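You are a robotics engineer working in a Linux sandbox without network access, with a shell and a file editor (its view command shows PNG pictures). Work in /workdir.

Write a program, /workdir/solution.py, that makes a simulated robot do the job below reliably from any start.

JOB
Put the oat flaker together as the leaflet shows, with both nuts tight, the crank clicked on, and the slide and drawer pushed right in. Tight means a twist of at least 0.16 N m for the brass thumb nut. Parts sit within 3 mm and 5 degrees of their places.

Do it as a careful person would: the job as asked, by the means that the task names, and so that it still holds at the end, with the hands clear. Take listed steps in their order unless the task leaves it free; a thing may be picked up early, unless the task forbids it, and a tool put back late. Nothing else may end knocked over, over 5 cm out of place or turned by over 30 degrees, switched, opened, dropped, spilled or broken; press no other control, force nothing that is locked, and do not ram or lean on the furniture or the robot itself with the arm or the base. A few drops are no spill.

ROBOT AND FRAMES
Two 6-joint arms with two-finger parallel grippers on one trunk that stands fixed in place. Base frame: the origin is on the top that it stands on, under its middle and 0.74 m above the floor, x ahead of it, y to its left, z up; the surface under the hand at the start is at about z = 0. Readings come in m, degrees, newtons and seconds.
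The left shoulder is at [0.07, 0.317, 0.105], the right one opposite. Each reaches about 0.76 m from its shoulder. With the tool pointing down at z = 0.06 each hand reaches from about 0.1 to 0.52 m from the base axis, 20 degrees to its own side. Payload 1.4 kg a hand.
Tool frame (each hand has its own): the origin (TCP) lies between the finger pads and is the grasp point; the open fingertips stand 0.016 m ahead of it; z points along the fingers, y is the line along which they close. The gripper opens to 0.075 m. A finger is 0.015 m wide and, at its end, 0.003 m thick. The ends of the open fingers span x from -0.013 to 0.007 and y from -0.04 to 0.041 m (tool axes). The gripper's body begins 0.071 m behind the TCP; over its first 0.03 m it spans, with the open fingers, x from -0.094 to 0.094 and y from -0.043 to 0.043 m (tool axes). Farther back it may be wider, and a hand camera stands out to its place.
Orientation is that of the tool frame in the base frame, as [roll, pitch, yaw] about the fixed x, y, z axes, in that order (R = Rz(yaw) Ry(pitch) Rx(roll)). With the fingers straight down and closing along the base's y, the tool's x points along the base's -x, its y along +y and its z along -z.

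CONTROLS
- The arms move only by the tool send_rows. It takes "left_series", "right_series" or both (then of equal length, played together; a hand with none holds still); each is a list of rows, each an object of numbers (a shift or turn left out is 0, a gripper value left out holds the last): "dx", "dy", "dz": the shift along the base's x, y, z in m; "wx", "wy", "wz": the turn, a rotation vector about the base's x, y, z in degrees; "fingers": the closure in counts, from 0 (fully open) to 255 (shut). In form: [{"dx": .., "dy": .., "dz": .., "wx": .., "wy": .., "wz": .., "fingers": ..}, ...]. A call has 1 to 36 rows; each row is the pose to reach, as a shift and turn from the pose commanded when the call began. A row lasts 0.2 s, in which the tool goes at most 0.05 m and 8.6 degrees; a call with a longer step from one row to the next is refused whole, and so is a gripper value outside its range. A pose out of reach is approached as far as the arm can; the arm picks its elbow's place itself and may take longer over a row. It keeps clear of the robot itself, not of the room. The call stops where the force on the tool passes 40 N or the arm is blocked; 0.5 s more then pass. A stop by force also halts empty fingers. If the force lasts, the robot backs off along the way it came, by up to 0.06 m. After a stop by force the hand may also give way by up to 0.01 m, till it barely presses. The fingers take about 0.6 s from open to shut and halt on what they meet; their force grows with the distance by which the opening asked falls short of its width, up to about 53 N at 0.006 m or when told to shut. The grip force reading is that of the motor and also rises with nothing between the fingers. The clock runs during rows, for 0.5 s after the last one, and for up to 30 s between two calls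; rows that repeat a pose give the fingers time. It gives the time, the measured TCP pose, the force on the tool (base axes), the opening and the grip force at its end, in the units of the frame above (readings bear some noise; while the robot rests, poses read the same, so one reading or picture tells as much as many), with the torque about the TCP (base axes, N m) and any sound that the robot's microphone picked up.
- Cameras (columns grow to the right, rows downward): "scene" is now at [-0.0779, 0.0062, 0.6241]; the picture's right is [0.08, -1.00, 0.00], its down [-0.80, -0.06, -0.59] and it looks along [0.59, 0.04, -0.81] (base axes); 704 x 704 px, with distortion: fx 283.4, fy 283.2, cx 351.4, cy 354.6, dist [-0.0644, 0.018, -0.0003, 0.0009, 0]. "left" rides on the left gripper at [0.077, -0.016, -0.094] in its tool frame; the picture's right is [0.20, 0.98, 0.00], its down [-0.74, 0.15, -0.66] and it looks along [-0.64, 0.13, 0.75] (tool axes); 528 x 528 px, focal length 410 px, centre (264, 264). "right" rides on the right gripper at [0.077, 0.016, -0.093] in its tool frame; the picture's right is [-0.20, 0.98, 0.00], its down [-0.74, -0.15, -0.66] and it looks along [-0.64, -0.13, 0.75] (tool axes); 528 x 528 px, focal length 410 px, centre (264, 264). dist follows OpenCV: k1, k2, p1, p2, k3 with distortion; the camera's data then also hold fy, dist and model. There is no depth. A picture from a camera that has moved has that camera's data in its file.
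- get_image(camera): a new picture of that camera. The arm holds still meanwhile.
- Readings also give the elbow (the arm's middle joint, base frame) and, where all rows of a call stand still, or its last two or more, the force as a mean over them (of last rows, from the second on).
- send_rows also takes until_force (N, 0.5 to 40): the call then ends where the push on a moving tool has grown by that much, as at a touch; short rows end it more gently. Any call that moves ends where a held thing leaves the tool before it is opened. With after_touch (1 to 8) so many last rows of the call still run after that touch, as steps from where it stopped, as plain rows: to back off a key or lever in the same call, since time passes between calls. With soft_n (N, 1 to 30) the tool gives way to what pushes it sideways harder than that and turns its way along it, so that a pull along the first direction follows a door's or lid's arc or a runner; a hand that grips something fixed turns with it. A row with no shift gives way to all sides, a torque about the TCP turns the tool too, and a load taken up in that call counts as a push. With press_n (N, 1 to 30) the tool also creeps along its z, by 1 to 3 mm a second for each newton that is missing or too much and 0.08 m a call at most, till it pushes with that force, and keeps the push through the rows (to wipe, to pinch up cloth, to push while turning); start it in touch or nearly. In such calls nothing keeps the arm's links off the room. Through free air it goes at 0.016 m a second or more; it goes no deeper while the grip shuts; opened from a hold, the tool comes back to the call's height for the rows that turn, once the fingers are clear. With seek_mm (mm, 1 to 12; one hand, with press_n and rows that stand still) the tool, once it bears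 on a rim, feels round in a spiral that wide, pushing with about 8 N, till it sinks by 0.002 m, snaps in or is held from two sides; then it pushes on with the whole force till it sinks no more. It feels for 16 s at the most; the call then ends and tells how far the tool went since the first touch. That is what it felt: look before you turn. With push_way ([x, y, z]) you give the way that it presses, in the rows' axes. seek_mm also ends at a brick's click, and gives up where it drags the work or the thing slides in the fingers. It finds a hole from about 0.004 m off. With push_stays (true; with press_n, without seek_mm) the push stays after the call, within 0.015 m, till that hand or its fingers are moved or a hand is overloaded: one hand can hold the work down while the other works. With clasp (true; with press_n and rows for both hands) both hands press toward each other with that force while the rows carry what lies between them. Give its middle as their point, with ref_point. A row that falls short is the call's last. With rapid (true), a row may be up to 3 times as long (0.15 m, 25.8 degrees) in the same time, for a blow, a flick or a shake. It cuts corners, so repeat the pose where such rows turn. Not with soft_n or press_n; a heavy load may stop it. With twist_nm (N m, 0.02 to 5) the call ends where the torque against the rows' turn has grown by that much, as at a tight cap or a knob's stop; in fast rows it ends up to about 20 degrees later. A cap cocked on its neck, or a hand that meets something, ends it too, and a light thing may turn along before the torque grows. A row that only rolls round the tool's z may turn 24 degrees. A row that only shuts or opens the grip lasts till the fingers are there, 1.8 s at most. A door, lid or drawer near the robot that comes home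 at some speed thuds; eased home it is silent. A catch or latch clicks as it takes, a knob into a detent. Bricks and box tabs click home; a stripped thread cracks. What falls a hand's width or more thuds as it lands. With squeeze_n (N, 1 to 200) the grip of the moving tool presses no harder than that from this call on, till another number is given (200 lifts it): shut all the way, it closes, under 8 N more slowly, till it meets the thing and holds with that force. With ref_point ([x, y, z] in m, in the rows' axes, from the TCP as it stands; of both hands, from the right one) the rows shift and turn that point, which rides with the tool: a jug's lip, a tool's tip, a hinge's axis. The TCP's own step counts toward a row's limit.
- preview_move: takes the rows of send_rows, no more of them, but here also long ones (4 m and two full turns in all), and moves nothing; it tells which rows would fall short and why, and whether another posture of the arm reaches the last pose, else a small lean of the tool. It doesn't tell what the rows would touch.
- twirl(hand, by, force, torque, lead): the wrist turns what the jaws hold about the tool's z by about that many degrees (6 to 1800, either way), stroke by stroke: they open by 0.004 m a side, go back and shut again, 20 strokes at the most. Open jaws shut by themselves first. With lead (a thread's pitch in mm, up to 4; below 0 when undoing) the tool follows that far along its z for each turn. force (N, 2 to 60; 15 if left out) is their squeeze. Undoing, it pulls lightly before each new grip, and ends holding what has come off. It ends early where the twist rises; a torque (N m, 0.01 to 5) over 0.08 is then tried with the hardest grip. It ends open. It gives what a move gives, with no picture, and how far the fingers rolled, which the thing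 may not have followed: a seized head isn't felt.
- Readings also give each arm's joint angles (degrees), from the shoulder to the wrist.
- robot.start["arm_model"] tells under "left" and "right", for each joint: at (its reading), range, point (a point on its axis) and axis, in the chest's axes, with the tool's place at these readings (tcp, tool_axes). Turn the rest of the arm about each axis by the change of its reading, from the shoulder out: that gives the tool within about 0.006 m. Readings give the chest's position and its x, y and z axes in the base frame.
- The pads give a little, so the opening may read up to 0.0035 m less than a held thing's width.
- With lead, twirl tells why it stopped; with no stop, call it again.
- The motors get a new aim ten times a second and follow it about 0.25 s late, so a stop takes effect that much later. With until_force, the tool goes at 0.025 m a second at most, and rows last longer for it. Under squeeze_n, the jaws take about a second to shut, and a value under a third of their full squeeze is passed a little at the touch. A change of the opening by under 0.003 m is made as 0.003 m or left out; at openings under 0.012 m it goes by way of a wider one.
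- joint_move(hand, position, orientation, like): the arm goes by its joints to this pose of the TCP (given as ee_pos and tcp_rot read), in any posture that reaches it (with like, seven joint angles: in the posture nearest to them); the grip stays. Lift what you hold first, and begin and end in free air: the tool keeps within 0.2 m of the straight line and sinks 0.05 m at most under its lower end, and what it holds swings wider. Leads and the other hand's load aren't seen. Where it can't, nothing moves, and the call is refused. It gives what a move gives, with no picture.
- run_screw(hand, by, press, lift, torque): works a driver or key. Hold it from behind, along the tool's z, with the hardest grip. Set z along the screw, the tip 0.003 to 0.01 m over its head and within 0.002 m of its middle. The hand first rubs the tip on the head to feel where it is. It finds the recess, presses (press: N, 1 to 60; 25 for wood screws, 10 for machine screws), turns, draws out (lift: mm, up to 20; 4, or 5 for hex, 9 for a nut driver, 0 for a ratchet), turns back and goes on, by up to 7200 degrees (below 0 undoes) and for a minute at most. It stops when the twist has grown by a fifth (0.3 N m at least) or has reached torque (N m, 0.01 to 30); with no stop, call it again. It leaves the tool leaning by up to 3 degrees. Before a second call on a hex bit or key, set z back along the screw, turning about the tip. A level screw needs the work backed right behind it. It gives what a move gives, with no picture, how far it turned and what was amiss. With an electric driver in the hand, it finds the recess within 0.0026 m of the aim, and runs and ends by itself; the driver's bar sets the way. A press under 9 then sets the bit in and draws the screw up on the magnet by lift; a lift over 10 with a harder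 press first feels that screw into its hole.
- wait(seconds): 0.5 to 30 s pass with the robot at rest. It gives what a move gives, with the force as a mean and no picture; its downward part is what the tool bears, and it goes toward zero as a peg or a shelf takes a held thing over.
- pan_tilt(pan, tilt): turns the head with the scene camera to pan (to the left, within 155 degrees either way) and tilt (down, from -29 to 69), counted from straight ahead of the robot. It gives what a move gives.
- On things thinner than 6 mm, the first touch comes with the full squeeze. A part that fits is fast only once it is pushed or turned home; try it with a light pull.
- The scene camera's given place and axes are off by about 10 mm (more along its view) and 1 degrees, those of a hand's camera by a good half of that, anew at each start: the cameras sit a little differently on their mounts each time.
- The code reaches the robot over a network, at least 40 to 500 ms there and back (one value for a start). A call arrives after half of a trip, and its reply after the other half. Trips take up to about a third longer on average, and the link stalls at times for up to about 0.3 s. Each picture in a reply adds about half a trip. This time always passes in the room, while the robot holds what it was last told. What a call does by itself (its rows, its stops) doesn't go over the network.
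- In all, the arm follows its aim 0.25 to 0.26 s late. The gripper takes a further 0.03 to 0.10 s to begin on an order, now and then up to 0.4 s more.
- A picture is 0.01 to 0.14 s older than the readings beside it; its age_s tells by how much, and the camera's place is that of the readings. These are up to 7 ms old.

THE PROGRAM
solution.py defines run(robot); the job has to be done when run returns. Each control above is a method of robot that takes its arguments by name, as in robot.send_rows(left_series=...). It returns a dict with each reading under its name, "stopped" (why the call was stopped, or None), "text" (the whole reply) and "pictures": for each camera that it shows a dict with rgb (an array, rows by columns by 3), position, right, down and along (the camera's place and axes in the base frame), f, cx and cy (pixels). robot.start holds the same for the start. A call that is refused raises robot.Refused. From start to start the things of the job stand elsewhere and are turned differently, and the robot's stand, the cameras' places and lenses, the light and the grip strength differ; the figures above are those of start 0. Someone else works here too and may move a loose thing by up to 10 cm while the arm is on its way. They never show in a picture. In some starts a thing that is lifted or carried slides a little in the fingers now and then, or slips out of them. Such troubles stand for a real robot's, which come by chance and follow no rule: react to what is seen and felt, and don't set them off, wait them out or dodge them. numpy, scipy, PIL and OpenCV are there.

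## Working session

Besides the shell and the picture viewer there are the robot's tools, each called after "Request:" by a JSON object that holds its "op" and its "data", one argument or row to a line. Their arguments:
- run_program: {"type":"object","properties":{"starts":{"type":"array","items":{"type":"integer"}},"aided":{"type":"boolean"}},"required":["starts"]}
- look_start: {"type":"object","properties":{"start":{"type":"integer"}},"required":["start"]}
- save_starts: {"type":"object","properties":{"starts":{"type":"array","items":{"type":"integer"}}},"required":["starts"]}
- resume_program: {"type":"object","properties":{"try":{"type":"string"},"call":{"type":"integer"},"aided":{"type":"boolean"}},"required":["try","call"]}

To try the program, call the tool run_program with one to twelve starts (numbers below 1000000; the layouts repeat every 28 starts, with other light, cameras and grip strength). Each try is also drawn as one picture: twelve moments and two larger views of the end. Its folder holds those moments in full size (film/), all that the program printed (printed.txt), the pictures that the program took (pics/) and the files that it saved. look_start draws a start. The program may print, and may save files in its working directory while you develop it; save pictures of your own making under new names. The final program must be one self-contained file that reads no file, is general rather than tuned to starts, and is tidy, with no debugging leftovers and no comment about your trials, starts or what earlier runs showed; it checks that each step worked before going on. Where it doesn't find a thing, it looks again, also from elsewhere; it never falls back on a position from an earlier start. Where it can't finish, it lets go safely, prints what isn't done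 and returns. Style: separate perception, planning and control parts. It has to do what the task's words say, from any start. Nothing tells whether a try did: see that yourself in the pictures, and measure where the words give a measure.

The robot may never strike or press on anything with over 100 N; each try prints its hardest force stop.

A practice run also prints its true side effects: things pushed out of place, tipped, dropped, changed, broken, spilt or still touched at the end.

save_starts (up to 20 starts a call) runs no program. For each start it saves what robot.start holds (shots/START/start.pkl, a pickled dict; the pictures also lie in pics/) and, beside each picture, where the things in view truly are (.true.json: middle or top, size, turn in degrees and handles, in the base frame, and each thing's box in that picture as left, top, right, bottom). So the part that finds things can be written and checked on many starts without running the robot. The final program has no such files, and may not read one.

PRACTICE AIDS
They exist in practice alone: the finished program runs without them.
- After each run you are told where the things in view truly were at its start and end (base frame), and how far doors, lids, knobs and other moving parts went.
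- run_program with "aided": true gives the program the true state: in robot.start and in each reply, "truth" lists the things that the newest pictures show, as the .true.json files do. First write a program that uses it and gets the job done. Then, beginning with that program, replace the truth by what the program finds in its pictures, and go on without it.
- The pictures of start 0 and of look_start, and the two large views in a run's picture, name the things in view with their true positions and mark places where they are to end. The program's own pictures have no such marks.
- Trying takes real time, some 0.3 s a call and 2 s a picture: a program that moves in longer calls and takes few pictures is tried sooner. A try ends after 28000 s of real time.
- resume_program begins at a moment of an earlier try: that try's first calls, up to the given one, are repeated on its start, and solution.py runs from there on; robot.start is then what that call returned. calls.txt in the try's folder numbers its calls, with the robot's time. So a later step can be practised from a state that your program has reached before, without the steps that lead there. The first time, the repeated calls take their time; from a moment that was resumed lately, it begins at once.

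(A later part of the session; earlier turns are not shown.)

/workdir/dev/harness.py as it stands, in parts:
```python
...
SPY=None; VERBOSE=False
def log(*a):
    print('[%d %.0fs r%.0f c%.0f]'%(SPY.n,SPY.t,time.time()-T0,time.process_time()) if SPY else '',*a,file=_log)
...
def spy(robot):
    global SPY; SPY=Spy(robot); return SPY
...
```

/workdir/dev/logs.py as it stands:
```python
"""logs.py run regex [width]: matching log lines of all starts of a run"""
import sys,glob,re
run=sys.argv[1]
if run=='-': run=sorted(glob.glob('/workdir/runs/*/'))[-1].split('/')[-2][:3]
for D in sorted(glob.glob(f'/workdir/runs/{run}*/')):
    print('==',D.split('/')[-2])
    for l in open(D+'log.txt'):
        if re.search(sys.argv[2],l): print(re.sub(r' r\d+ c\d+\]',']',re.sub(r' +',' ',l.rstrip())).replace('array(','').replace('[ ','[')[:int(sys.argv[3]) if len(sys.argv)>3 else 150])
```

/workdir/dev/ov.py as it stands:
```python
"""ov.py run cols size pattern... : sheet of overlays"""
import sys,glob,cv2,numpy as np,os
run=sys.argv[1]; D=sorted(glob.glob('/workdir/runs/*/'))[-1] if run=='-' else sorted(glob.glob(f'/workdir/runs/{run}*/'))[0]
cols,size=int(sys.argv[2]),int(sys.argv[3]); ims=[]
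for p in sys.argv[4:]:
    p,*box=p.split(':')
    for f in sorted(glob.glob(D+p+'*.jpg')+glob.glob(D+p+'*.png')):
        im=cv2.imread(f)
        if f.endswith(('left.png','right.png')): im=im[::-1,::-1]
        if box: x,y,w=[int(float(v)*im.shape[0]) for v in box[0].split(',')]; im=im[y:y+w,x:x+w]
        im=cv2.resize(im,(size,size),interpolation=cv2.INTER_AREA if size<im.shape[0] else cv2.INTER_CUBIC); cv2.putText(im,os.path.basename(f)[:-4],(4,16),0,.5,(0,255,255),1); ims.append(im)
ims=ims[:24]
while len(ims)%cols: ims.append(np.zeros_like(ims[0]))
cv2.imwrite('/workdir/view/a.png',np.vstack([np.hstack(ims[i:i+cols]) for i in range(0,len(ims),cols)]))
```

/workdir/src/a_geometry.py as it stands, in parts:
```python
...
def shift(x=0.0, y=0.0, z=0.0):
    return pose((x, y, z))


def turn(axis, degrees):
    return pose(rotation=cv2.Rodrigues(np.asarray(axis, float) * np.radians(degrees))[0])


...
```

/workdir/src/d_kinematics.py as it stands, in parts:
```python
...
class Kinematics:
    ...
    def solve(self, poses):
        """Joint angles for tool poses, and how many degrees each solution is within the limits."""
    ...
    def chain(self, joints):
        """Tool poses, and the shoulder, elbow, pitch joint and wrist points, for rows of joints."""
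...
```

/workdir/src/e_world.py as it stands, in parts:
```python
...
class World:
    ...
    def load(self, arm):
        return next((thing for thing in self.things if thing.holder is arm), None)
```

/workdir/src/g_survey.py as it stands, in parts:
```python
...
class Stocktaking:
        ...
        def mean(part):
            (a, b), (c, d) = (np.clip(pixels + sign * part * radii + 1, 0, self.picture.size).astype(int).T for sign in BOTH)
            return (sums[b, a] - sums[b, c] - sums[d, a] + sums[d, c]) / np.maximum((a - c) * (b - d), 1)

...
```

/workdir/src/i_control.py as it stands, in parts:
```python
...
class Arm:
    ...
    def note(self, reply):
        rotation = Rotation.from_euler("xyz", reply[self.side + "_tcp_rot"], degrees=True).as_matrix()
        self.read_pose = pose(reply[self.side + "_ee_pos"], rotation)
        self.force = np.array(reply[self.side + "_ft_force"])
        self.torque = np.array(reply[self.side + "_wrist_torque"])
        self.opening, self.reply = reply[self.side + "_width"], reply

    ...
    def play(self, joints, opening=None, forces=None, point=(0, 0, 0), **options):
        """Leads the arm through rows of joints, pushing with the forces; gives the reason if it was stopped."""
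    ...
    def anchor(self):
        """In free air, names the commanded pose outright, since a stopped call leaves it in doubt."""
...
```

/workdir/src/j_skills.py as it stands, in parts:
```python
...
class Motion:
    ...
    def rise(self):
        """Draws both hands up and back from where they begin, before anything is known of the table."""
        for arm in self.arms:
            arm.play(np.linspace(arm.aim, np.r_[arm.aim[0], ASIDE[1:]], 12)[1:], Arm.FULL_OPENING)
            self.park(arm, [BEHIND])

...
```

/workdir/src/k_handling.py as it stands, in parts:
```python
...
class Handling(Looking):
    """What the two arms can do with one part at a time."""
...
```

```bash
cd /workdir && python dev/logs.py - 'entered|sunk|Trouble|Error|found|call ' 130
```

```text
== 015_start0
[8 16s] found bowl 0.99 [668.26 -496.06 37. ]
[77 150s] entered 0 short -0.2 [-0.66 -0.25 -0.15 0.24 0.3 0.09] [2.6 -1.3 0.4]
[78 152s] sunk 0 short -0.4 [1.47 -0.18 -0.45 0.05 -0.15 -0.04] [2.5 -1.8 0.7]
[99 172s] entered 0 short 7.7 [2.61 0.3 7.5 -0.96 -1.23 0.42] [3.2 -2. 3.3]
[105 178s] entered 1 short -4.4 [-1.07 -0.19 -4.34 0.19 0.6 -0.05] [2.6 -3.7 0.7]
[106 180s] sunk 0 short 0.3 [1.16 -0.25 0.27 -0.4 -0.56 -0.01] [0.7 0.7 -0.4]
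[129 208s] entered 0 short 1.7 [3.23 -0.64 1.81 -0.39 -0.96 0.16] [-2.5 1.3 -3.5]
[130 210s] sunk 0 short 2.0 [1.31 -0.59 2.16 -0.24 -0.79 -0.16] [-0.1 -0.2 0.4]
[131 212s] sunk 1.5 short -0.2 [1.08 -0.62 -0.15 -0.15 -0.51 0.16] [-1.3 1.8 -1.8]
[149 231s] call send_rows {} stopped: stopped in row 5 (left hand): the held thing left the tool; the commanded pose is now the me
[149 231s] Traceback (most recent call last):
 raise Trouble("the %s arm was stopped: %s" % (arm.side, stopped))
<run_path>.Trouble: the left arm was stopped: stopped in row 5 (left hand): the held thing left the tool; the commanded pose is no
== 015_start13
[8 18s] found bowl 0.96 [652.04 -653.45 37. ]
[8 18s] found drawer 0.87 [121.96 -491.44 28.36]
[50 113s] Traceback (most recent call last):
 raise Trouble("the fingers missed the %s" % kind.name)
<run_path>.Trouble: the fingers missed the bush
== 015_start16
[8 19s] found bush 0.94 [459.98 414.82 10.55]
[58 121s] entered 0 short 7.8 [2.14 -1.52 7.62 -0.91 -1.02 0.04] [1.6 -1.2 4.1]
[64 128s] entered 1 short -3.0 [-0.32 -0.37 -2.92 0.62 0.55 0.1 ] [4.1 -3. 1.2]
[65 130s] sunk 0 short -0.5 [1.75 -0.49 -0.53 0.1 -0.07 -0.11] [2.5 -1.9 2.2]
[89 169s] entered 0 short 8.0 [1.9 2.53 7.84 0.77 -1.01 0.12] [2. 1.6 2.7]
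[95 177s] entered 1 short -2.2 [-1.19 0.42 -2.06 -0.01 0.72 0.19] [2.6 1.9 1.4]
[96 178s] sunk 0 short -0.0 [0.87 0.1 -0.05 0.21 -0.3 -0.05] [2. 2.1 2. ]
[120 215s] entered 0 short 4.3 [3.92 -0.22 4.51 -0.52 -1.41 0.04] [-3.1 2.7 -3.6]
[125 222s] entered 1 short 5.3 [3.84 -0.82 5.48 -0.85 -1.53 0.35] [-1.9 2.6 -0.7]
[129 227s] entered 2 short 5.9 [2.96 0.07 6.18 -0.65 -1.76 0.28] [-1.6 1. -1. ]
[133 232s] entered 3 short 7.9 [0.19 -0.17 8.04 -1.05 -0.89 -0. ] [-2.4 1.4 -0.7]
[139 240s] entered 4 short 2.1 [4.25 -2.6 2.23 -0.66 -1.21 0.29] [-3.1 0.8 -2.4]
[140 241s] sunk 0 short -0.8 [2.23 -0.94 -0.67 -0.18 -0.73 0.07] [1.7 -1.4 0.2]
[150 264s] found bush 1.37 [458.01 44.85 10.55]
[163 283s] Traceback (most recent call last):
 raise Trouble("the fingers missed the %s" % kind.name)
<run_path>.Trouble: the fingers missed the bush
== 015_start21
[72 172s] entered 0 short 7.0 [1.14 2.41 6.99 0.36 -0.31 -0.01] [3.4 -1.3 3. ]
[78 180s] entered 1 short -2.8 [1.11 0. -2.77 -0.01 0.47 0.18] [3.7 -2.9 0.8]
[79 182s] sunk 0 short 0.1 [3.45 -0.34 0.05 -0.32 -0.67 0.33] [4.8 -3.7 3.8]
[102 223s] entered 0 short 0.5 [1.7 -0.55 0.54 -0.42 0.06 -0.3 ] [3.6 1.7 0.6]
[103 225s] sunk 0 short 1.6 [3.88 -0.2 1.48 0.3 -0.76 -0.45] [3.2 1.5 0.8]
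[104 227s] sunk 1.5 short -1.4 [3.36 0.28 -1.52 -0.27 -0.66 -0.08] [3.6 2.2 -0.7]
[128 267s] entered 0 short 6.8 [-0.63 -0.22 6.84 -0.79 -0.54 -0.21] [-3.9 1.9 -1.4]
[134 275s] entered 1 short 7.1 [0.36 -1.68 7.27 -0.99 -1.2 0.19] [-3.7 2.9 -0.8]
[140 284s] entered 2 short 7.4 [2.31 -0.17 7.57 -0.96 -1.57 0.17] [-1.5 2.8 2.1]
[146 292s] entered 3 short 7.4 [1.61 -2.51 7.57 -0.93 -1.23 0.04] [-2.4 1.6 -0.9]
[150 298s] entered 4 short 7.3 [0.12 -1.42 7.38 -0.91 -0.85 0.22] [-4.9 2.7 -1.4]
[156 307s] entered 5 short 5.2 [3.5 -0.18 5.44 -0.78 -2. 0.29] [-2.5 1.5 -2.6]
[161 314s] entered 6 short 6.3 [5.54 -1.74 6.49 -1.02 -1.69 0.09] [-3.2 3.5 -1.7]
[167 323s] entered 7 short 7.6 [-0.57 -1.42 7.69 -1.26 -0.92 -0.23] [-2.8 1.7 -1.3]
[173 332s] entered 8 short 7.6 [0.64 -0.82 7.7 -0.96 -0.94 0.4 ] [-2.4 0.4 -0.2]
[177 338s] entered 9 short 7.1 [0.76 -0.63 7.27 -0.83 -1.33 0.37] [-3.4 3.1 -1.1]
[181 344s] entered 10 short 6.9 [0.47 -0.84 6.99 -0.63 -0.75 0.28] [-3.4 2.8 -2.2]
[185 350s] entered 11 short 7.2 [-1.09 -0.2 7.33 -0.95 -0.83 0.21] [-2.3 1.6 -1. ]
[186 351s] Traceback (most recent call last):
 raise Trouble("the %s does not go in" % thing.kind.name)
<run_path>.Trouble: the bush does not go in
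== 015_start7
[8 19s] found bush 0.92 [476.02 -143.26 10.55]
[8 19s] found bowl 0.74 [695.65 -628.96 37. ]
[58 116s] entered 0 short 7.7 [1.61 0.02 7.54 0.67 -1.03 0.29] [2.6 1.8 4.2]
[64 123s] entered 1 short -5.2 [-0.6 -0.55 -5.19 -0.42 0.23 -0.01] [3.8 2.5 1.5]
[65 124s] sunk 0 short -0.6 [1.39 -0.46 -0.7 0.07 -0.52 -0.05] [2.8 3.5 4.5]
[75 151s] Traceback (most recent call last):
 raise Trouble("the %s is not where it lay" % thing.kind.name)
<run_path>.Trouble: the bush is not where it lay
```

```bash
cd /workdir && python dev/logs.py - 'hover|closed|moves|error' 165 | cut -c1-165 | head -70
```

```text
== 015_start0
[42 95s] moves bush [228.97 7.84 10.55] [('left', 73, [0., 0., -1.]), [200., -60.])), ('left', 81, [0.34, 0.01, -0.94]), [352.39, 106.29]))]
[50 108s] closed 30.200000000000003 30.8 [1.13 -0.34 -0.77 0.15 0.23 -0.18] [-0.7 -1.4 2.7]
[59 125s] moves bush [205.22 -58.91 10.55] [('left', 81, [0.34, 0.01, -0.94]), [352.39, 106.29]))]
[68 140s] closed 30.5 30.8 [0.34 0.26 0.14 -0.01 -0.14 0.03] [0.5 -0.7 2.7]
[76 148s] hover [-0.83 1.2 -2.71 0.49 0.38 0.11]
[82 155s] error bush [0.22 -0.37 0.14 0.06 1.3 0.42] [([29.1, 45.8, 119.0], 90, 0), ([4.5, 378.3, 11.1], -167, 0), ([-85.5, 136.7, 11.1], -81, 0), ([-55.7, 547.3, 11
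[84 157s] moves bush [237.48 192.75 10.55] [('left', 87, [0.5 , 0.01, -0.87]), [354.09, 3.7 ]))]
[90 163s] closed 30.5 30.8 [-1.06 -0.04 0.38 0.09 -0.11 -0.28] [-0.5 0.9 1.9]
[98 170s] hover [-0.49 0.23 -4.93 0.33 0.18 -0.01]
[104 176s] hover [-0.38 1.51 2.04 -0.04 0.03 0.34]
[110 182s] error bush [0.5 -0.15 0.1 0.01 0.62 -0.24] [([29.1, 45.8, 119.0], 90, 0), ([4.5, 378.3, 11.1], -167, 0), ([26.4, -56.2, 119.0], -91, 0), ([-55.7, 547.3, 1
[112 186s] moves bush [315.21 437.26 10.55] [('left', 68, [0.17, 0. , -0.98]), [321.3 , 105.77]))]
[120 197s] closed 30.5 30.8 [0.35 -0.6 -0.88 -0.08 0.15 0.22] [-1.2 -0.1 0.6]
[128 206s] hover [-0.67 0.87 -1.08 0.15 0.02 0.04]
[135 215s] error bush [-0.06 -0.29 0.26 0.21 1.11 -0.08] [([29.1, 45.8, 119.0], 90, 0), ([-2.9, 46.3, 119.0], -90, 0), ([26.4, -56.2, 119.0], -91, 0), ([-55.7, 547.3
[137 219s] moves bush [251.65 606.27 10.55] [('left', 81, [0.34, 0.01, -0.94]), [322.99, 3.19]))]
[146 227s] closed 30.5 30.8 [-0.27 0.37 0.75 -0.02 -0.12 0.05] [-0.4 -1.4 1.6]
== 015_start13
[41 99s] moves bush [436.13 -23.48 10.54] [('right', 180, [0., 0., -1.]), [140., -40.])), ('right', 64, [0.34, -0.01, -0.94]), [356.24, -51.93]))]
[48 111s] closed 20.9 18.000000000000004 [0.93 0.44 0.1 0.02 -0.1 -0.21] [1.2 0.1 0.5]
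 self.pick(thing, moves[0])
== 015_start16
[42 101s] moves bush [243.1 208.74 10.55] [('left', 64, [0.34, 0. , -0.94]), [354.54, 55.11]))]
[49 110s] closed 30.4 30.8 [-0.16 -0.53 1.26 -0.01 -0.04 -0.2 ] [-0.3 -0.3 7.2]
[57 118s] hover [-0.83 0.75 -2.49 0.05 0.09 0.06]
[63 125s] hover [-0.19 -0.14 2.06 -0.21 -0.15 -0.03]
[69 133s] error bush [0.7 -0.73 1.07 -0.44 -1.96 -0.15] [([-176.1, 147.2, 11.4], 32, 0), ([27.0, 47.1, 119.1], -90, 0), ([128.6, 32.9, 10.9], 79, 0), ([121.6, 400.0,
[71 137s] moves bush [150.02 152.79 10.55] [('right', 87, [0.5 , 0.01, -0.87]), [355.64, -47.48]))]
[80 156s] closed 30.4 30.8 [-1.01 -0.43 -1.29 -0.07 -0.34 -0.05] [0.2 0.2 1.6]
[88 166s] hover [0.69 -1.62 -2.81 -0.25 0.26 -0.1 ]
[94 174s] hover [-0.61 0.55 3.21 -0.25 -0.08 0.03]
[100 182s] error bush [0.64 0.07 0.12 0.17 0.67 -0.36] [([24.9, -54.9, 119.1], -90, 0), ([27.0, 47.1, 119.1], -90, 0), ([128.6, 32.9, 10.9], 79, 0), ([121.6, 400.0, 
[103 190s] moves bush [442.41 412.39 10.55] [('left', 68, [0.18, 0. , -0.98]), [323.44, 54.78]))]
[111 202s] closed 30.4 30.8 [0.29 -0.94 -0.13 0.08 -0.16 -0.05] [-1. -1. 2.1]
[119 212s] hover [-0.19 0.92 1.99 -0.18 -0.5 0.04]
[124 219s] hover [-0.93 0.98 0.29 -0.12 0.22 -0.13]
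[128 224s] hover [-0.35 1.18 0.07 0.21 -0.07 -0.02]
[132 229s] hover [-0.43 1.64 0.13 0.18 -0.23 0.11]
[138 236s] hover [-1.62 0.05 0.28 -0.13 -0.02 -0.2 ]
[144 245s] error bush [1.02 0.13 -0.97 0.84 2.09 0.1 ] [([24.9, -54.9, 119.1], -90, 0), ([27.0, 47.1, 119.1], -90, 0), ([128.6, 32.9, 10.9], 79, 0), ([-4.0, 47.4, 11
[152 268s] moves bush [459.63 45.47 10.54] [('left', 181, [0., 0., -1.]), [160., 20.])), ('right', 68, [0.18, 0. , -0.98]), [324.54, -47.82]))]
[161 281s] closed 20.6 18.000000000000004 [-0.72 0.19 2.7 0. 0.02 0.09] [0.9 -1.4 -0.1]
 self.pick(thing, moves[0])
== 015_start21
[41 107s] moves bush [479.55 -15.25 10.54] [('right', 64, [-0.13, 0.32, -0.94]), [220., -60.])), ('left', 87, [0.5 , 0. , -0.87]), [358.32, 50.3 ]))]
[48 122s] closed 30.4 30.8 [0.13 0.06 -0.74 0.08 0. -0.05] [0.9 0.1 0.1]
[56 137s] moves bush [219.55 -57.92 10.55] [('left', 87, [0.5 , 0. , -0.87]), [358.32, 50.3 ]))]
[63 157s] closed 30.4 30.8 [-0.04 0.83 0.34 -0.1 0.22 0.1 ] [0.2 0.4 2.4]
[71 169s] hover [0.76 3.67 -2.62 0.24 0.18 0.02]
[77 177s] hover [0.58 0.9 5.21 0.56 -0.47 0.35]
[83 186s] error bush [0.77 0.07 0.15 0.5 0.01 -0.1 ] [([22.2, 52.0, 119.1], 89, 0), ([-102.7, 111.1, 11.1], 73, 0), ([74.5, 468.0, 11.0], 54, 0)]
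[85 190s] moves bush [233.41 107.45 10.55] [('right', 62, [0.5 , 0. , -0.87]), [358.4, -52.3]))]
[93 209s] closed 30.4 30.8 [-1.06 0.31 -1.15 -0.16 -0. 0.2 ] [0.1 0.5 1.1]
[101 220s] hover [0.79 -3.23 -2.97 -0.68 -0.05 -0.04]
[108 231s] error bush [-0.26 -0.02 0.71 -0.33 1.43 -1.02] [([22.2, 52.0, 119.1], 89, 0), ([22.2, -50.0, 119.1], 89, 0), ([74.5, 468.0, 11.0], 54, 0)]
[111 240s] moves bush [411.14 467.56 10.55] [('left', 77, [0.17, 0. , -0.98]), [327.22, 50.27]))]
[119 253s] closed 30.4 30.8 [0.4 0.35 0.58 0.01 0.02 -0.09] [-0.8 0. 2.4]
[127 263s] hover [-1.27 1.23 -2.88 0.3 0.18 -0.24]
[133 272s] hover [0.45 -0.4 2.12 -0.33 -0.32 -0.57]
[139 280s] hover [0.4 0.15 3.31 -0.38 -0.49 -0.33]
[145 289s] hover [-1.45 0.83 -1.44 0.34 0.3 -0.01]
[149 295s] hover [-0.01 0.3 -1.17 0.49 -0.03 0.16]
[155 303s] hover [-0.12 -0.36 -0.05 -0.23 -0.05 -0.06]
[160 311s] hover [0.6 1.32 1.36 -0.06 -0.32 0.07]
[166 319s] hover [-2.06 0.78 0.9 -0.16 -0.08 -0.26]
[172 328s] hover [-0.06 0.19 2.52 -0.28 -0.25 -0.35]
[176 334s] hover [-0.06 0.23 0.12 -0.03 -0.01 0.2 ]
[180 340s] hover [0.34 0.38 1.05 -0.18 0.01 0.46]
[184 346s] hover [-0.9 0.94 0.43 0.05 0.04 -0.19]
```

```bash
cd /workdir && ls runs/015_start21/o01[12]* runs/015_start13/o* ; python dev/ov.py 015_start21 3 480 'o011[0-9]' 'o012[0-9]'
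```

```text
runs/015_start13/o0041_locate_bush.jpg
runs/015_start13/o0043_before_grasp.jpg
runs/015_start21/o0111_locate_bush.jpg
runs/015_start21/o0113_before_grasp.jpg
runs/015_start21/o0121_sight.jpg
runs/015_start21/o0123_sight.jpg
runs/015_start21/o0127_sight.jpg
```

View /workdir/view/a.png

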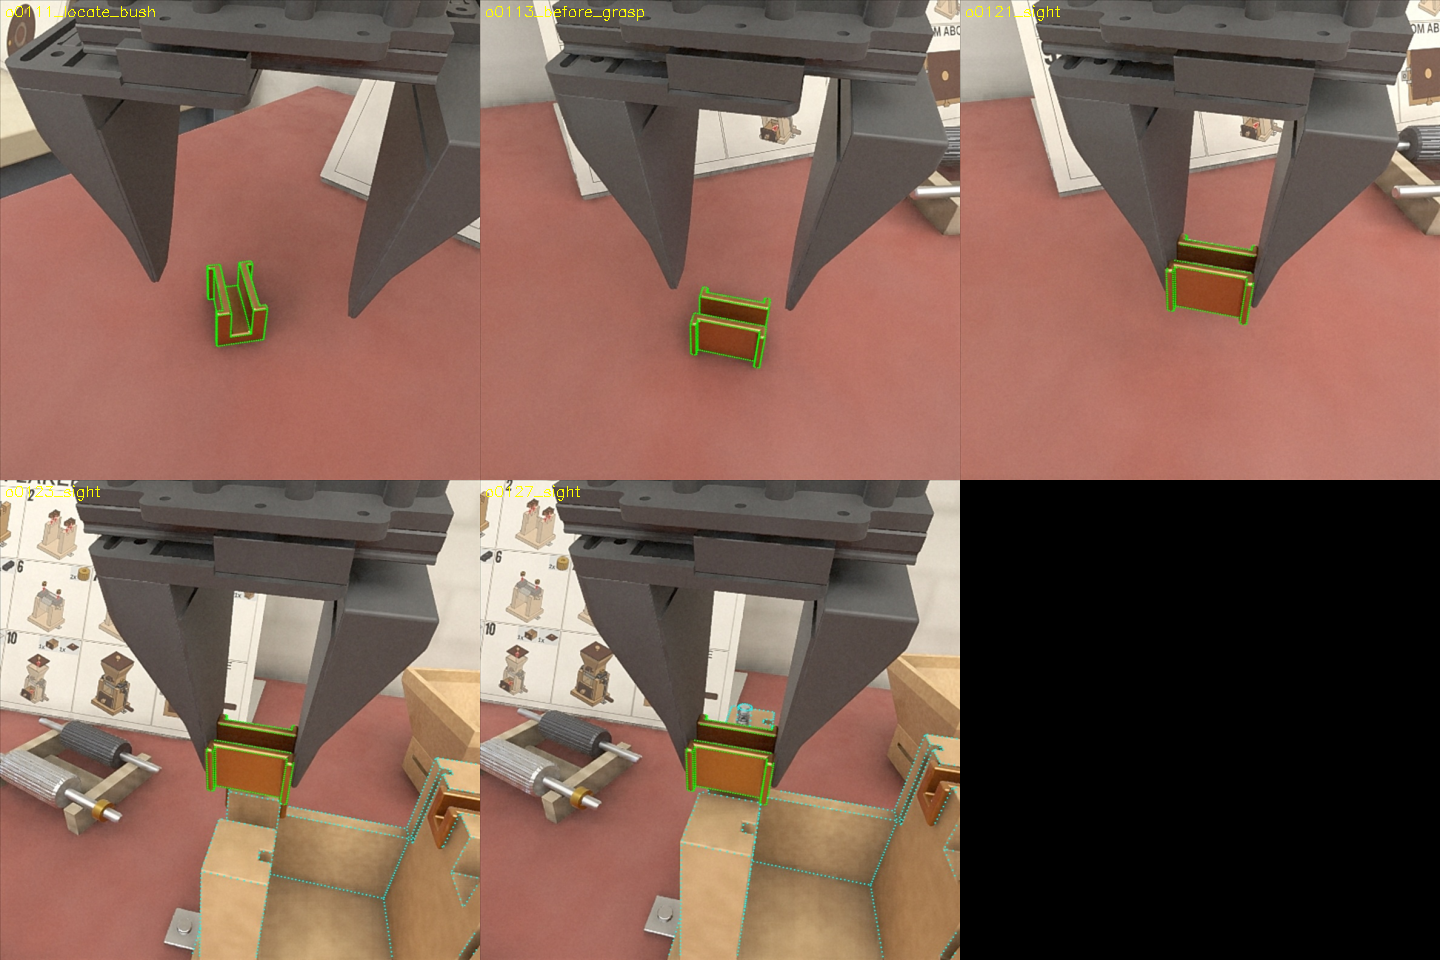

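```bash
cd /workdir && cp dev/exp1.py dev/main1.py && cat > dev/exp1.py <<'E'
exec(open('/workdir/dev/harness.py').read())
def run(robot):
    robot=spy(robot); s=Handling(robot); s.rise(); a=s.left
    T=shift(.27,.1,.23)@turn(Z,-20)@turn(Y,-45)@FINGERS_DOWN; q0,m=a.nominal.solve(T); q0=q0[0]; log(q0,m)
    a.play(np.linspace(a.aim,np.r_[q0[0],ASIDE[1:]],20)); a.play(np.linspace(a.aim,q0,12)); a.anchor()
    d=Arm.FRICTION.copy(); a.FRICTION=np.zeros(6); rng=np.random.default_rng(1); out=[]
    def rd(): return a.nominal.solve(a.read_pose)[0][0]-q0
    for rep in range(12):
        for mode in range(5):
            e=rng.choice([-1,1],6)*rng.uniform(1.5,2.5,6); a.play([q0+e])
            if mode==0: rows=[q0]
            if mode==1: rows=[q0+e*k for k in np.linspace(.85,0,8)]
            if mode==2: rows=[q0+d*k*(-1)**i for i,k in enumerate(np.linspace(2.4,0,13))]
            if mode==3: rows=[q0+d*k*(-1)**i for i,k in enumerate(np.linspace(1.8,0,7)) for _ in range(2)]
            if mode==4: rows=[q0+d*k*(-1)**i for i,k in enumerate(np.linspace(2.,0,6))]
            a.play(rows); r=[rd()]
            if mode<2:
                robot.wait(seconds=1); a.note(SPY.last); r.append(rd()); a.play([q0]); r.append(rd()); a.play([q0]*5); r.append(rd())
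            out.append((mode,e,np.array(r)))
    pickle.dump((q0,a.nominal.chain(q0+np.vstack([np.zeros(6),np.eye(6)]))[0],out),open('lag.pkl','wb'))
E
cat > dev/lag.py <<'E'
import pickle,glob,numpy as np,sys
np.set_printoptions(precision=2,suppress=True,linewidth=170)
for f in sorted(glob.glob(f'/workdir/runs/{sys.argv[1]}*/lag.pkl')):
    q0,T,out=pickle.load(open(f,'rb')); J=(T[1:,:3,3]-T[0,:3,3]).T*1e3; print(f[14:-8],q0)
    for mode in sorted({o[0] for o in out}):
        E=np.array([o[1] for o in out if o[0]==mode]); R=np.array([o[2] for o in out if o[0]==mode]); lag=[];res=[];b=[]
        for j in range(6):
            A=np.c_[np.sign(E[:,j]),np.ones(len(E))]; c=np.linalg.lstsq(A,R[:,0,j],rcond=None)[0]; lag.append(c[0]); b.append(c[1]); res.append(R[:,0,j]-A@c)
        res=np.array(res).T; print(mode,'lag',np.array(lag),'bias',np.array(b),'sd',res.std(0),'mm',(res@J.T).std(0),'raw',(R[:,0]@J.T).std(0))
        if mode==1: print('   changes toward target (wait, row, 5 rows)',*[(-(R[:,k+1]-R[:,k])*np.sign(E)).mean(0) for k in range(3)],'sd mm',*[((R[:,k+1]-R[:,k])@J.T).std(0) for k in range(3)])
E
```

```text
(no output)
```

Request:
{"op": "run_program", "data": {
  "starts": [21,16]
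}}

```text
start 21: the program ran to its end; ended at 390 s after 202 calls; force stops 0; side effects: none; picture: runs/016_start21/film.png
truly, at the start (base frame, m): bronze bush middle [0.487, -0.014, 0.011], turned -85.0 degrees; bronze bush middle [0.24, 0.11, 0.011], turned 73.0 degrees; bronze bush middle [0.417, 0.467, 0.011], turned 54.0 degrees; long roller middle [0.432, 0.24, 0.024], turned 163.0 degrees; short roller middle [0.494, 0.228, 0.024], turned -17.0 degrees; clear guard middle [0.246, 0.376, 0.035], turned -60.0 degrees; bearing clamp middle [0.251, 0.516, 0.012], turned 118.0 degrees; clear guard middle [0.287, 0.4, 0.035], turned -60.0 degrees; bearing clamp middle [0.267, 0.193, 0.012], turned -168.0 degrees; oat hopper middle [0.545, -0.133, 0.056], turned -166.0 degrees; feed slide middle [0.329, -0.277, 0.009], turned 106.0 degrees; hopper lid middle [0.592, -0.349, 0.02], turned -12.0 degrees; flake drawer middle [0.23, -0.41, 0.029], turned -67.0 degrees; brass thumb nut middle [0.163, -0.032, 0.008], turned -28.0 degrees; brass thumb nut middle [0.191, -0.159, 0.008], turned -112.0 degrees; flaker crank middle [0.281, -0.168, 0.01], turned -25.0 degrees
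truly, at the end (base frame, m): bronze bush middle [0.487, -0.014, 0.011], turned -85.0 degrees; bronze bush middle [0.24, 0.11, 0.011], turned 73.0 degrees; bronze bush middle [0.417, 0.467, 0.011], turned 54.0 degrees; long roller middle [0.432, 0.24, 0.024], turned 163.0 degrees; short roller middle [0.494, 0.228, 0.024], turned -17.0 degrees; clear guard middle [0.246, 0.376, 0.035], turned -60.0 degrees; bearing clamp middle [0.251, 0.516, 0.012], turned 118.0 degrees; clear guard middle [0.287, 0.4, 0.035], turned -60.0 degrees; bearing clamp middle [0.267, 0.193, 0.012], turned -168.0 degrees; oat hopper middle [0.545, -0.133, 0.056], turned -166.0 degrees; feed slide middle [0.329, -0.277, 0.009], turned 106.0 degrees; hopper lid middle [0.592, -0.349, 0.02], turned -12.0 degrees; flake drawer middle [0.23, -0.41, 0.029], turned -67.0 degrees; brass thumb nut middle [0.163, -0.032, 0.008], turned -28.0 degrees; brass thumb nut middle [0.191, -0.159, 0.008], turned -112.0 degrees; flaker crank middle [0.281, -0.168, 0.01], turned -25.0 degrees

start 16: the program ran to its end; ended at 355 s after 202 calls; force stops 0; side effects: none; picture: runs/016_start16/film.png
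truly, at the start (base frame, m): bronze bush middle [0.162, 0.149, 0.011], turned 32.0 degrees; bronze bush middle [0.254, 0.206, 0.011], turned -108.0 degrees; bronze bush middle [0.468, 0.038, 0.011], turned 79.0 degrees; bronze bush middle [0.457, 0.405, 0.011], turned -159.0 degrees; long roller middle [0.434, 0.17, 0.024], turned -169.0 degrees; short roller middle [0.494, 0.188, 0.024], turned 11.0 degrees; clear guard middle [0.354, 0.324, 0.035], turned -90.0 degrees; bearing clamp middle [0.259, 0.35, 0.012], turned 135.0 degrees; clear guard middle [0.402, 0.324, 0.035], turned -90.0 degrees; oat hopper middle [0.461, -0.175, 0.056], turned -173.0 degrees; feed slide middle [0.321, -0.31, 0.009], turned 51.0 degrees; hopper lid middle [0.563, -0.343, 0.02], turned -79.0 degrees; flake drawer middle [0.283, -0.439, 0.029], turned -98.0 degrees; brass thumb nut middle [0.191, -0.179, 0.008], turned 128.0 degrees; brass thumb nut middle [0.164, -0.232, 0.008], turned -99.0 degrees; flaker crank middle [0.307, -0.202, 0.01], turned 3.0 degrees
truly, at the end (base frame, m): bronze bush middle [0.162, 0.149, 0.011], turned 32.0 degrees; bronze bush middle [0.254, 0.206, 0.011], turned -108.0 degrees; bronze bush middle [0.468, 0.038, 0.011], turned 79.0 degrees; bronze bush middle [0.457, 0.405, 0.011], turned -159.0 degrees; long roller middle [0.434, 0.17, 0.024], turned -169.0 degrees; short roller middle [0.494, 0.188, 0.024], turned 11.0 degrees; clear guard middle [0.354, 0.324, 0.035], turned -90.0 degrees; bearing clamp middle [0.259, 0.35, 0.012], turned 135.0 degrees; clear guard middle [0.402, 0.324, 0.035], turned -90.0 degrees; bearing clamp middle [0.247, 0.439, 0.012], turned -9.0 degrees; oat hopper middle [0.461, -0.175, 0.056], turned -173.0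 degrees; feed slide middle [0.321, -0.31, 0.009], turned 51.0 degrees; hopper lid middle [0.563, -0.343, 0.02], turned -79.0 degrees; flake drawer middle [0.283, -0.439, 0.029], turned -98.0 degrees; brass thumb nut middle [0.191, -0.179, 0.008], turned 128.0 degrees; brass thumb nut middle [0.164, -0.232, 0.008], turned -99.0 degrees
```

```bash
cd /workdir && python dev/lag.py 016
```

```text
016_start16 [-52.93 -20.44 104.99  55.44  67.39 -24.61]
0 lag [0.24 0.3  0.39 0.37 0.19 0.12] bias [-0.05  0.14 -0.    0.08 -0.03 -0.05] sd [0.25 0.17 0.26 0.25 0.21 0.22] mm [0.97 0.75 1.13] raw [1.98 1.46 3.55]
1 lag [0.23 0.28 0.34 0.44 0.3  0.25] bias [ 0.03  0.05  0.08 -0.01  0.03 -0.01] sd [0.17 0.19 0.17 0.15 0.2  0.12] mm [0.42 0.84 0.84] raw [0.96 1.56 2.52]
   changes toward target (wait, row, 5 rows) [ 0.02 -0.01  0.02  0.01  0.01  0.01] [ 0.    0.    0.01 -0.    0.   -0.  ] [ 0.    0.01  0.02 -0.01 -0.02 -0.  ] sd mm [0.14 0.46 0.34] [0.04 0.03 0.06] [0.04 0.05 0.11]
2 lag [ 0.03 -0.02 -0.07 -0.07 -0.02  0.01] bias [0.07 0.06 0.04 0.07 0.15 0.06] sd [0.08 0.12 0.17 0.12 0.08 0.16] mm [0.38 0.5  0.74] raw [0.39 0.39 0.64]
3 lag [-0.06  0.02 -0.01  0.   -0.01 -0.03] bias [-0.05  0.05  0.05  0.04  0.06  0.  ] sd [0.13 0.15 0.21 0.13 0.12 0.13] mm [0.72 0.54 0.87] raw [0.75 0.57 0.9 ]
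4 lag [-0.03  0.03  0.06  0.09  0.03 -0.03] bias [-0.02  0.05  0.04  0.12 -0.02 -0.06] sd [0.16 0.16 0.22 0.18 0.17 0.15] mm [0.41 0.64 0.66] raw [0.65 0.64 0.8 ]
016_start21 [-52.93 -20.44 104.99  55.44  67.39 -24.61]
0 lag [0.2  0.37 0.59 0.37 0.32 0.25] bias [ 0.   -0.01 -0.01  0.1   0.08  0.03] sd [0.17 0.19 0.18 0.23 0.15 0.19] mm [0.88 0.52 0.72] raw [1.49 1.06 4.1 ]
1 lag [0.24 0.34 0.47 0.45 0.38 0.22] bias [-0.03 -0.01  0.12  0.01  0.04 -0.02] sd [0.13 0.11 0.13 0.14 0.14 0.11] mm [0.32 0.57 0.46] raw [1.16 1.49 2.81]
   changes toward target (wait, row, 5 rows) [ 0.02 -0.    0.03 -0.01  0.01 -0.02] [ 0.01  0.    0.02 -0.   -0.01  0.01] [ 0.01  0.02  0.03 -0.01  0.03  0.  ] sd mm [0.13 0.16 0.14] [0.05 0.05 0.07] [0.06 0.07 0.14]
2 lag [-0.05  0.02  0.08 -0.07  0.04  0.01] bias [0.07 0.03 0.1  0.01 0.11 0.04] sd [0.13 0.1  0.18 0.12 0.16 0.15] mm [0.58 0.53 1.05] raw [0.53 0.44 0.97]
3 lag [-0.   -0.05  0.1   0.02  0.02 -0.1 ] bias [-0.03  0.05  0.03  0.12 -0.06 -0.13] sd [0.16 0.12 0.2  0.17 0.21 0.16] mm [0.36 0.47 1.22] raw [0.42 0.51 1.13]
4 lag [ 0.06  0.01  0.04  0.08 -0.    0.07] bias [-0.05  0.02  0.16  0.04  0.03 -0.05] sd [0.09 0.15 0.15 0.11 0.11 0.08] mm [0.35 0.46 0.64] raw [0.54 0.6  0.69]
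```

```bash
cd /workdir && grep -E "fit sight|hover" runs/015_start21/log.txt | sed -n '2,14p' | cut -c1-170; sed -n '64,72p' runs/015_start21/calls.txt | cut -c1-260
```

```text
[65 158s r132 c17]   fit sight bush 0.77/234 x [[0.0, -0.0, 0.0, -0.0, -0.0, -0.0], [0.3, 0.1, -0.1, -0.1, 0.0, 0.1]]
[67 164s r139 c18]   fit sight bush 0.74/248 frame 0.78/530 x [[-0.4, -1.2, 0.7, -0.2, 0.1, 0.0], [-0.2, 0.1, 0.8, -0.0, -0.0, 0.0]]
[71 169s r145 c18]   fit sight bush 0.73/228 frame 0.78/283 x [[0.6, 0.9, -0.6, -0.3, 0.1, 0.0], [0.1, 0.0, 0.5, -0.0, 0.0, 0.0]]
[71 169s r145 c18] hover [ 0.76  3.67 -2.62  0.24  0.18  0.02]
[77 177s r156 c18]   fit sight bush 0.76/247 frame 0.78/393 x [[0.4, 0.5, 0.3, 0.1, 0.0, 0.2], [-0.3, -0.0, -0.3, -0.0, 0.0, 0.0]]
[77 177s r156 c18] hover [ 0.58  0.9   5.21  0.56 -0.47  0.35]
[95 211s r184 c20]   fit sight bush 0.79/234 x [[0.0, 0.0, 0.0, -0.0, 0.0, -0.0], [1.0, -0.2, -0.3, 0.0, 0.1, -0.0]]
[97 215s r189 c20]   fit sight bush 0.76/229 frame 0.82/473 x [[-0.2, 1.4, 0.6, 0.2, 0.1, -0.0], [0.8, -0.2, -0.1, 0.0, 0.1, -0.0]]
[101 220s r194 c20]   fit sight bush 0.79/228 frame 0.78/374 x [[0.5, -0.3, -0.0, -0.0, 0.1, -0.1], [0.9, -0.2, -0.2, 0.0, 0.1, -0.0]]
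[101 220s r194 c20] hover [ 0.79 -3.23 -2.97 -0.68 -0.05 -0.04]
[121 254s r224 c22]   fit sight bush 0.80/233 x [[-0.0, -0.0, 0.0, -0.0, -0.0, -0.0], [0.1, 0.1, 0.4, -0.0, 0.0, 0.0]]
[123 259s r230 c22]   fit sight bush 0.78/233 frame 0.79/341 x [[0.5, 0.4, -0.0, -0.1, 0.1, 0.0], [-0.0, 0.1, 0.4, -0.0, 0.1, 0.0]]
[127 263s r236 c22]   fit sight bush 0.77/251 frame 0.76/366 x [[0.3, 1.1, -0.5, -0.2, 0.0, -0.2], [0.3, 0.0, 0.1, -0.0, 0.1, 0.0]]
64 158.5 s send_rows
65 158.9 s get_image
66 164.0 s send_rows
67 164.4 s get_image
68 166.2 s send_rows
69 167.4 s send_rows
70 168.6 s send_rows
71 169.0 s get_image
72 172.1 s send_rows
```

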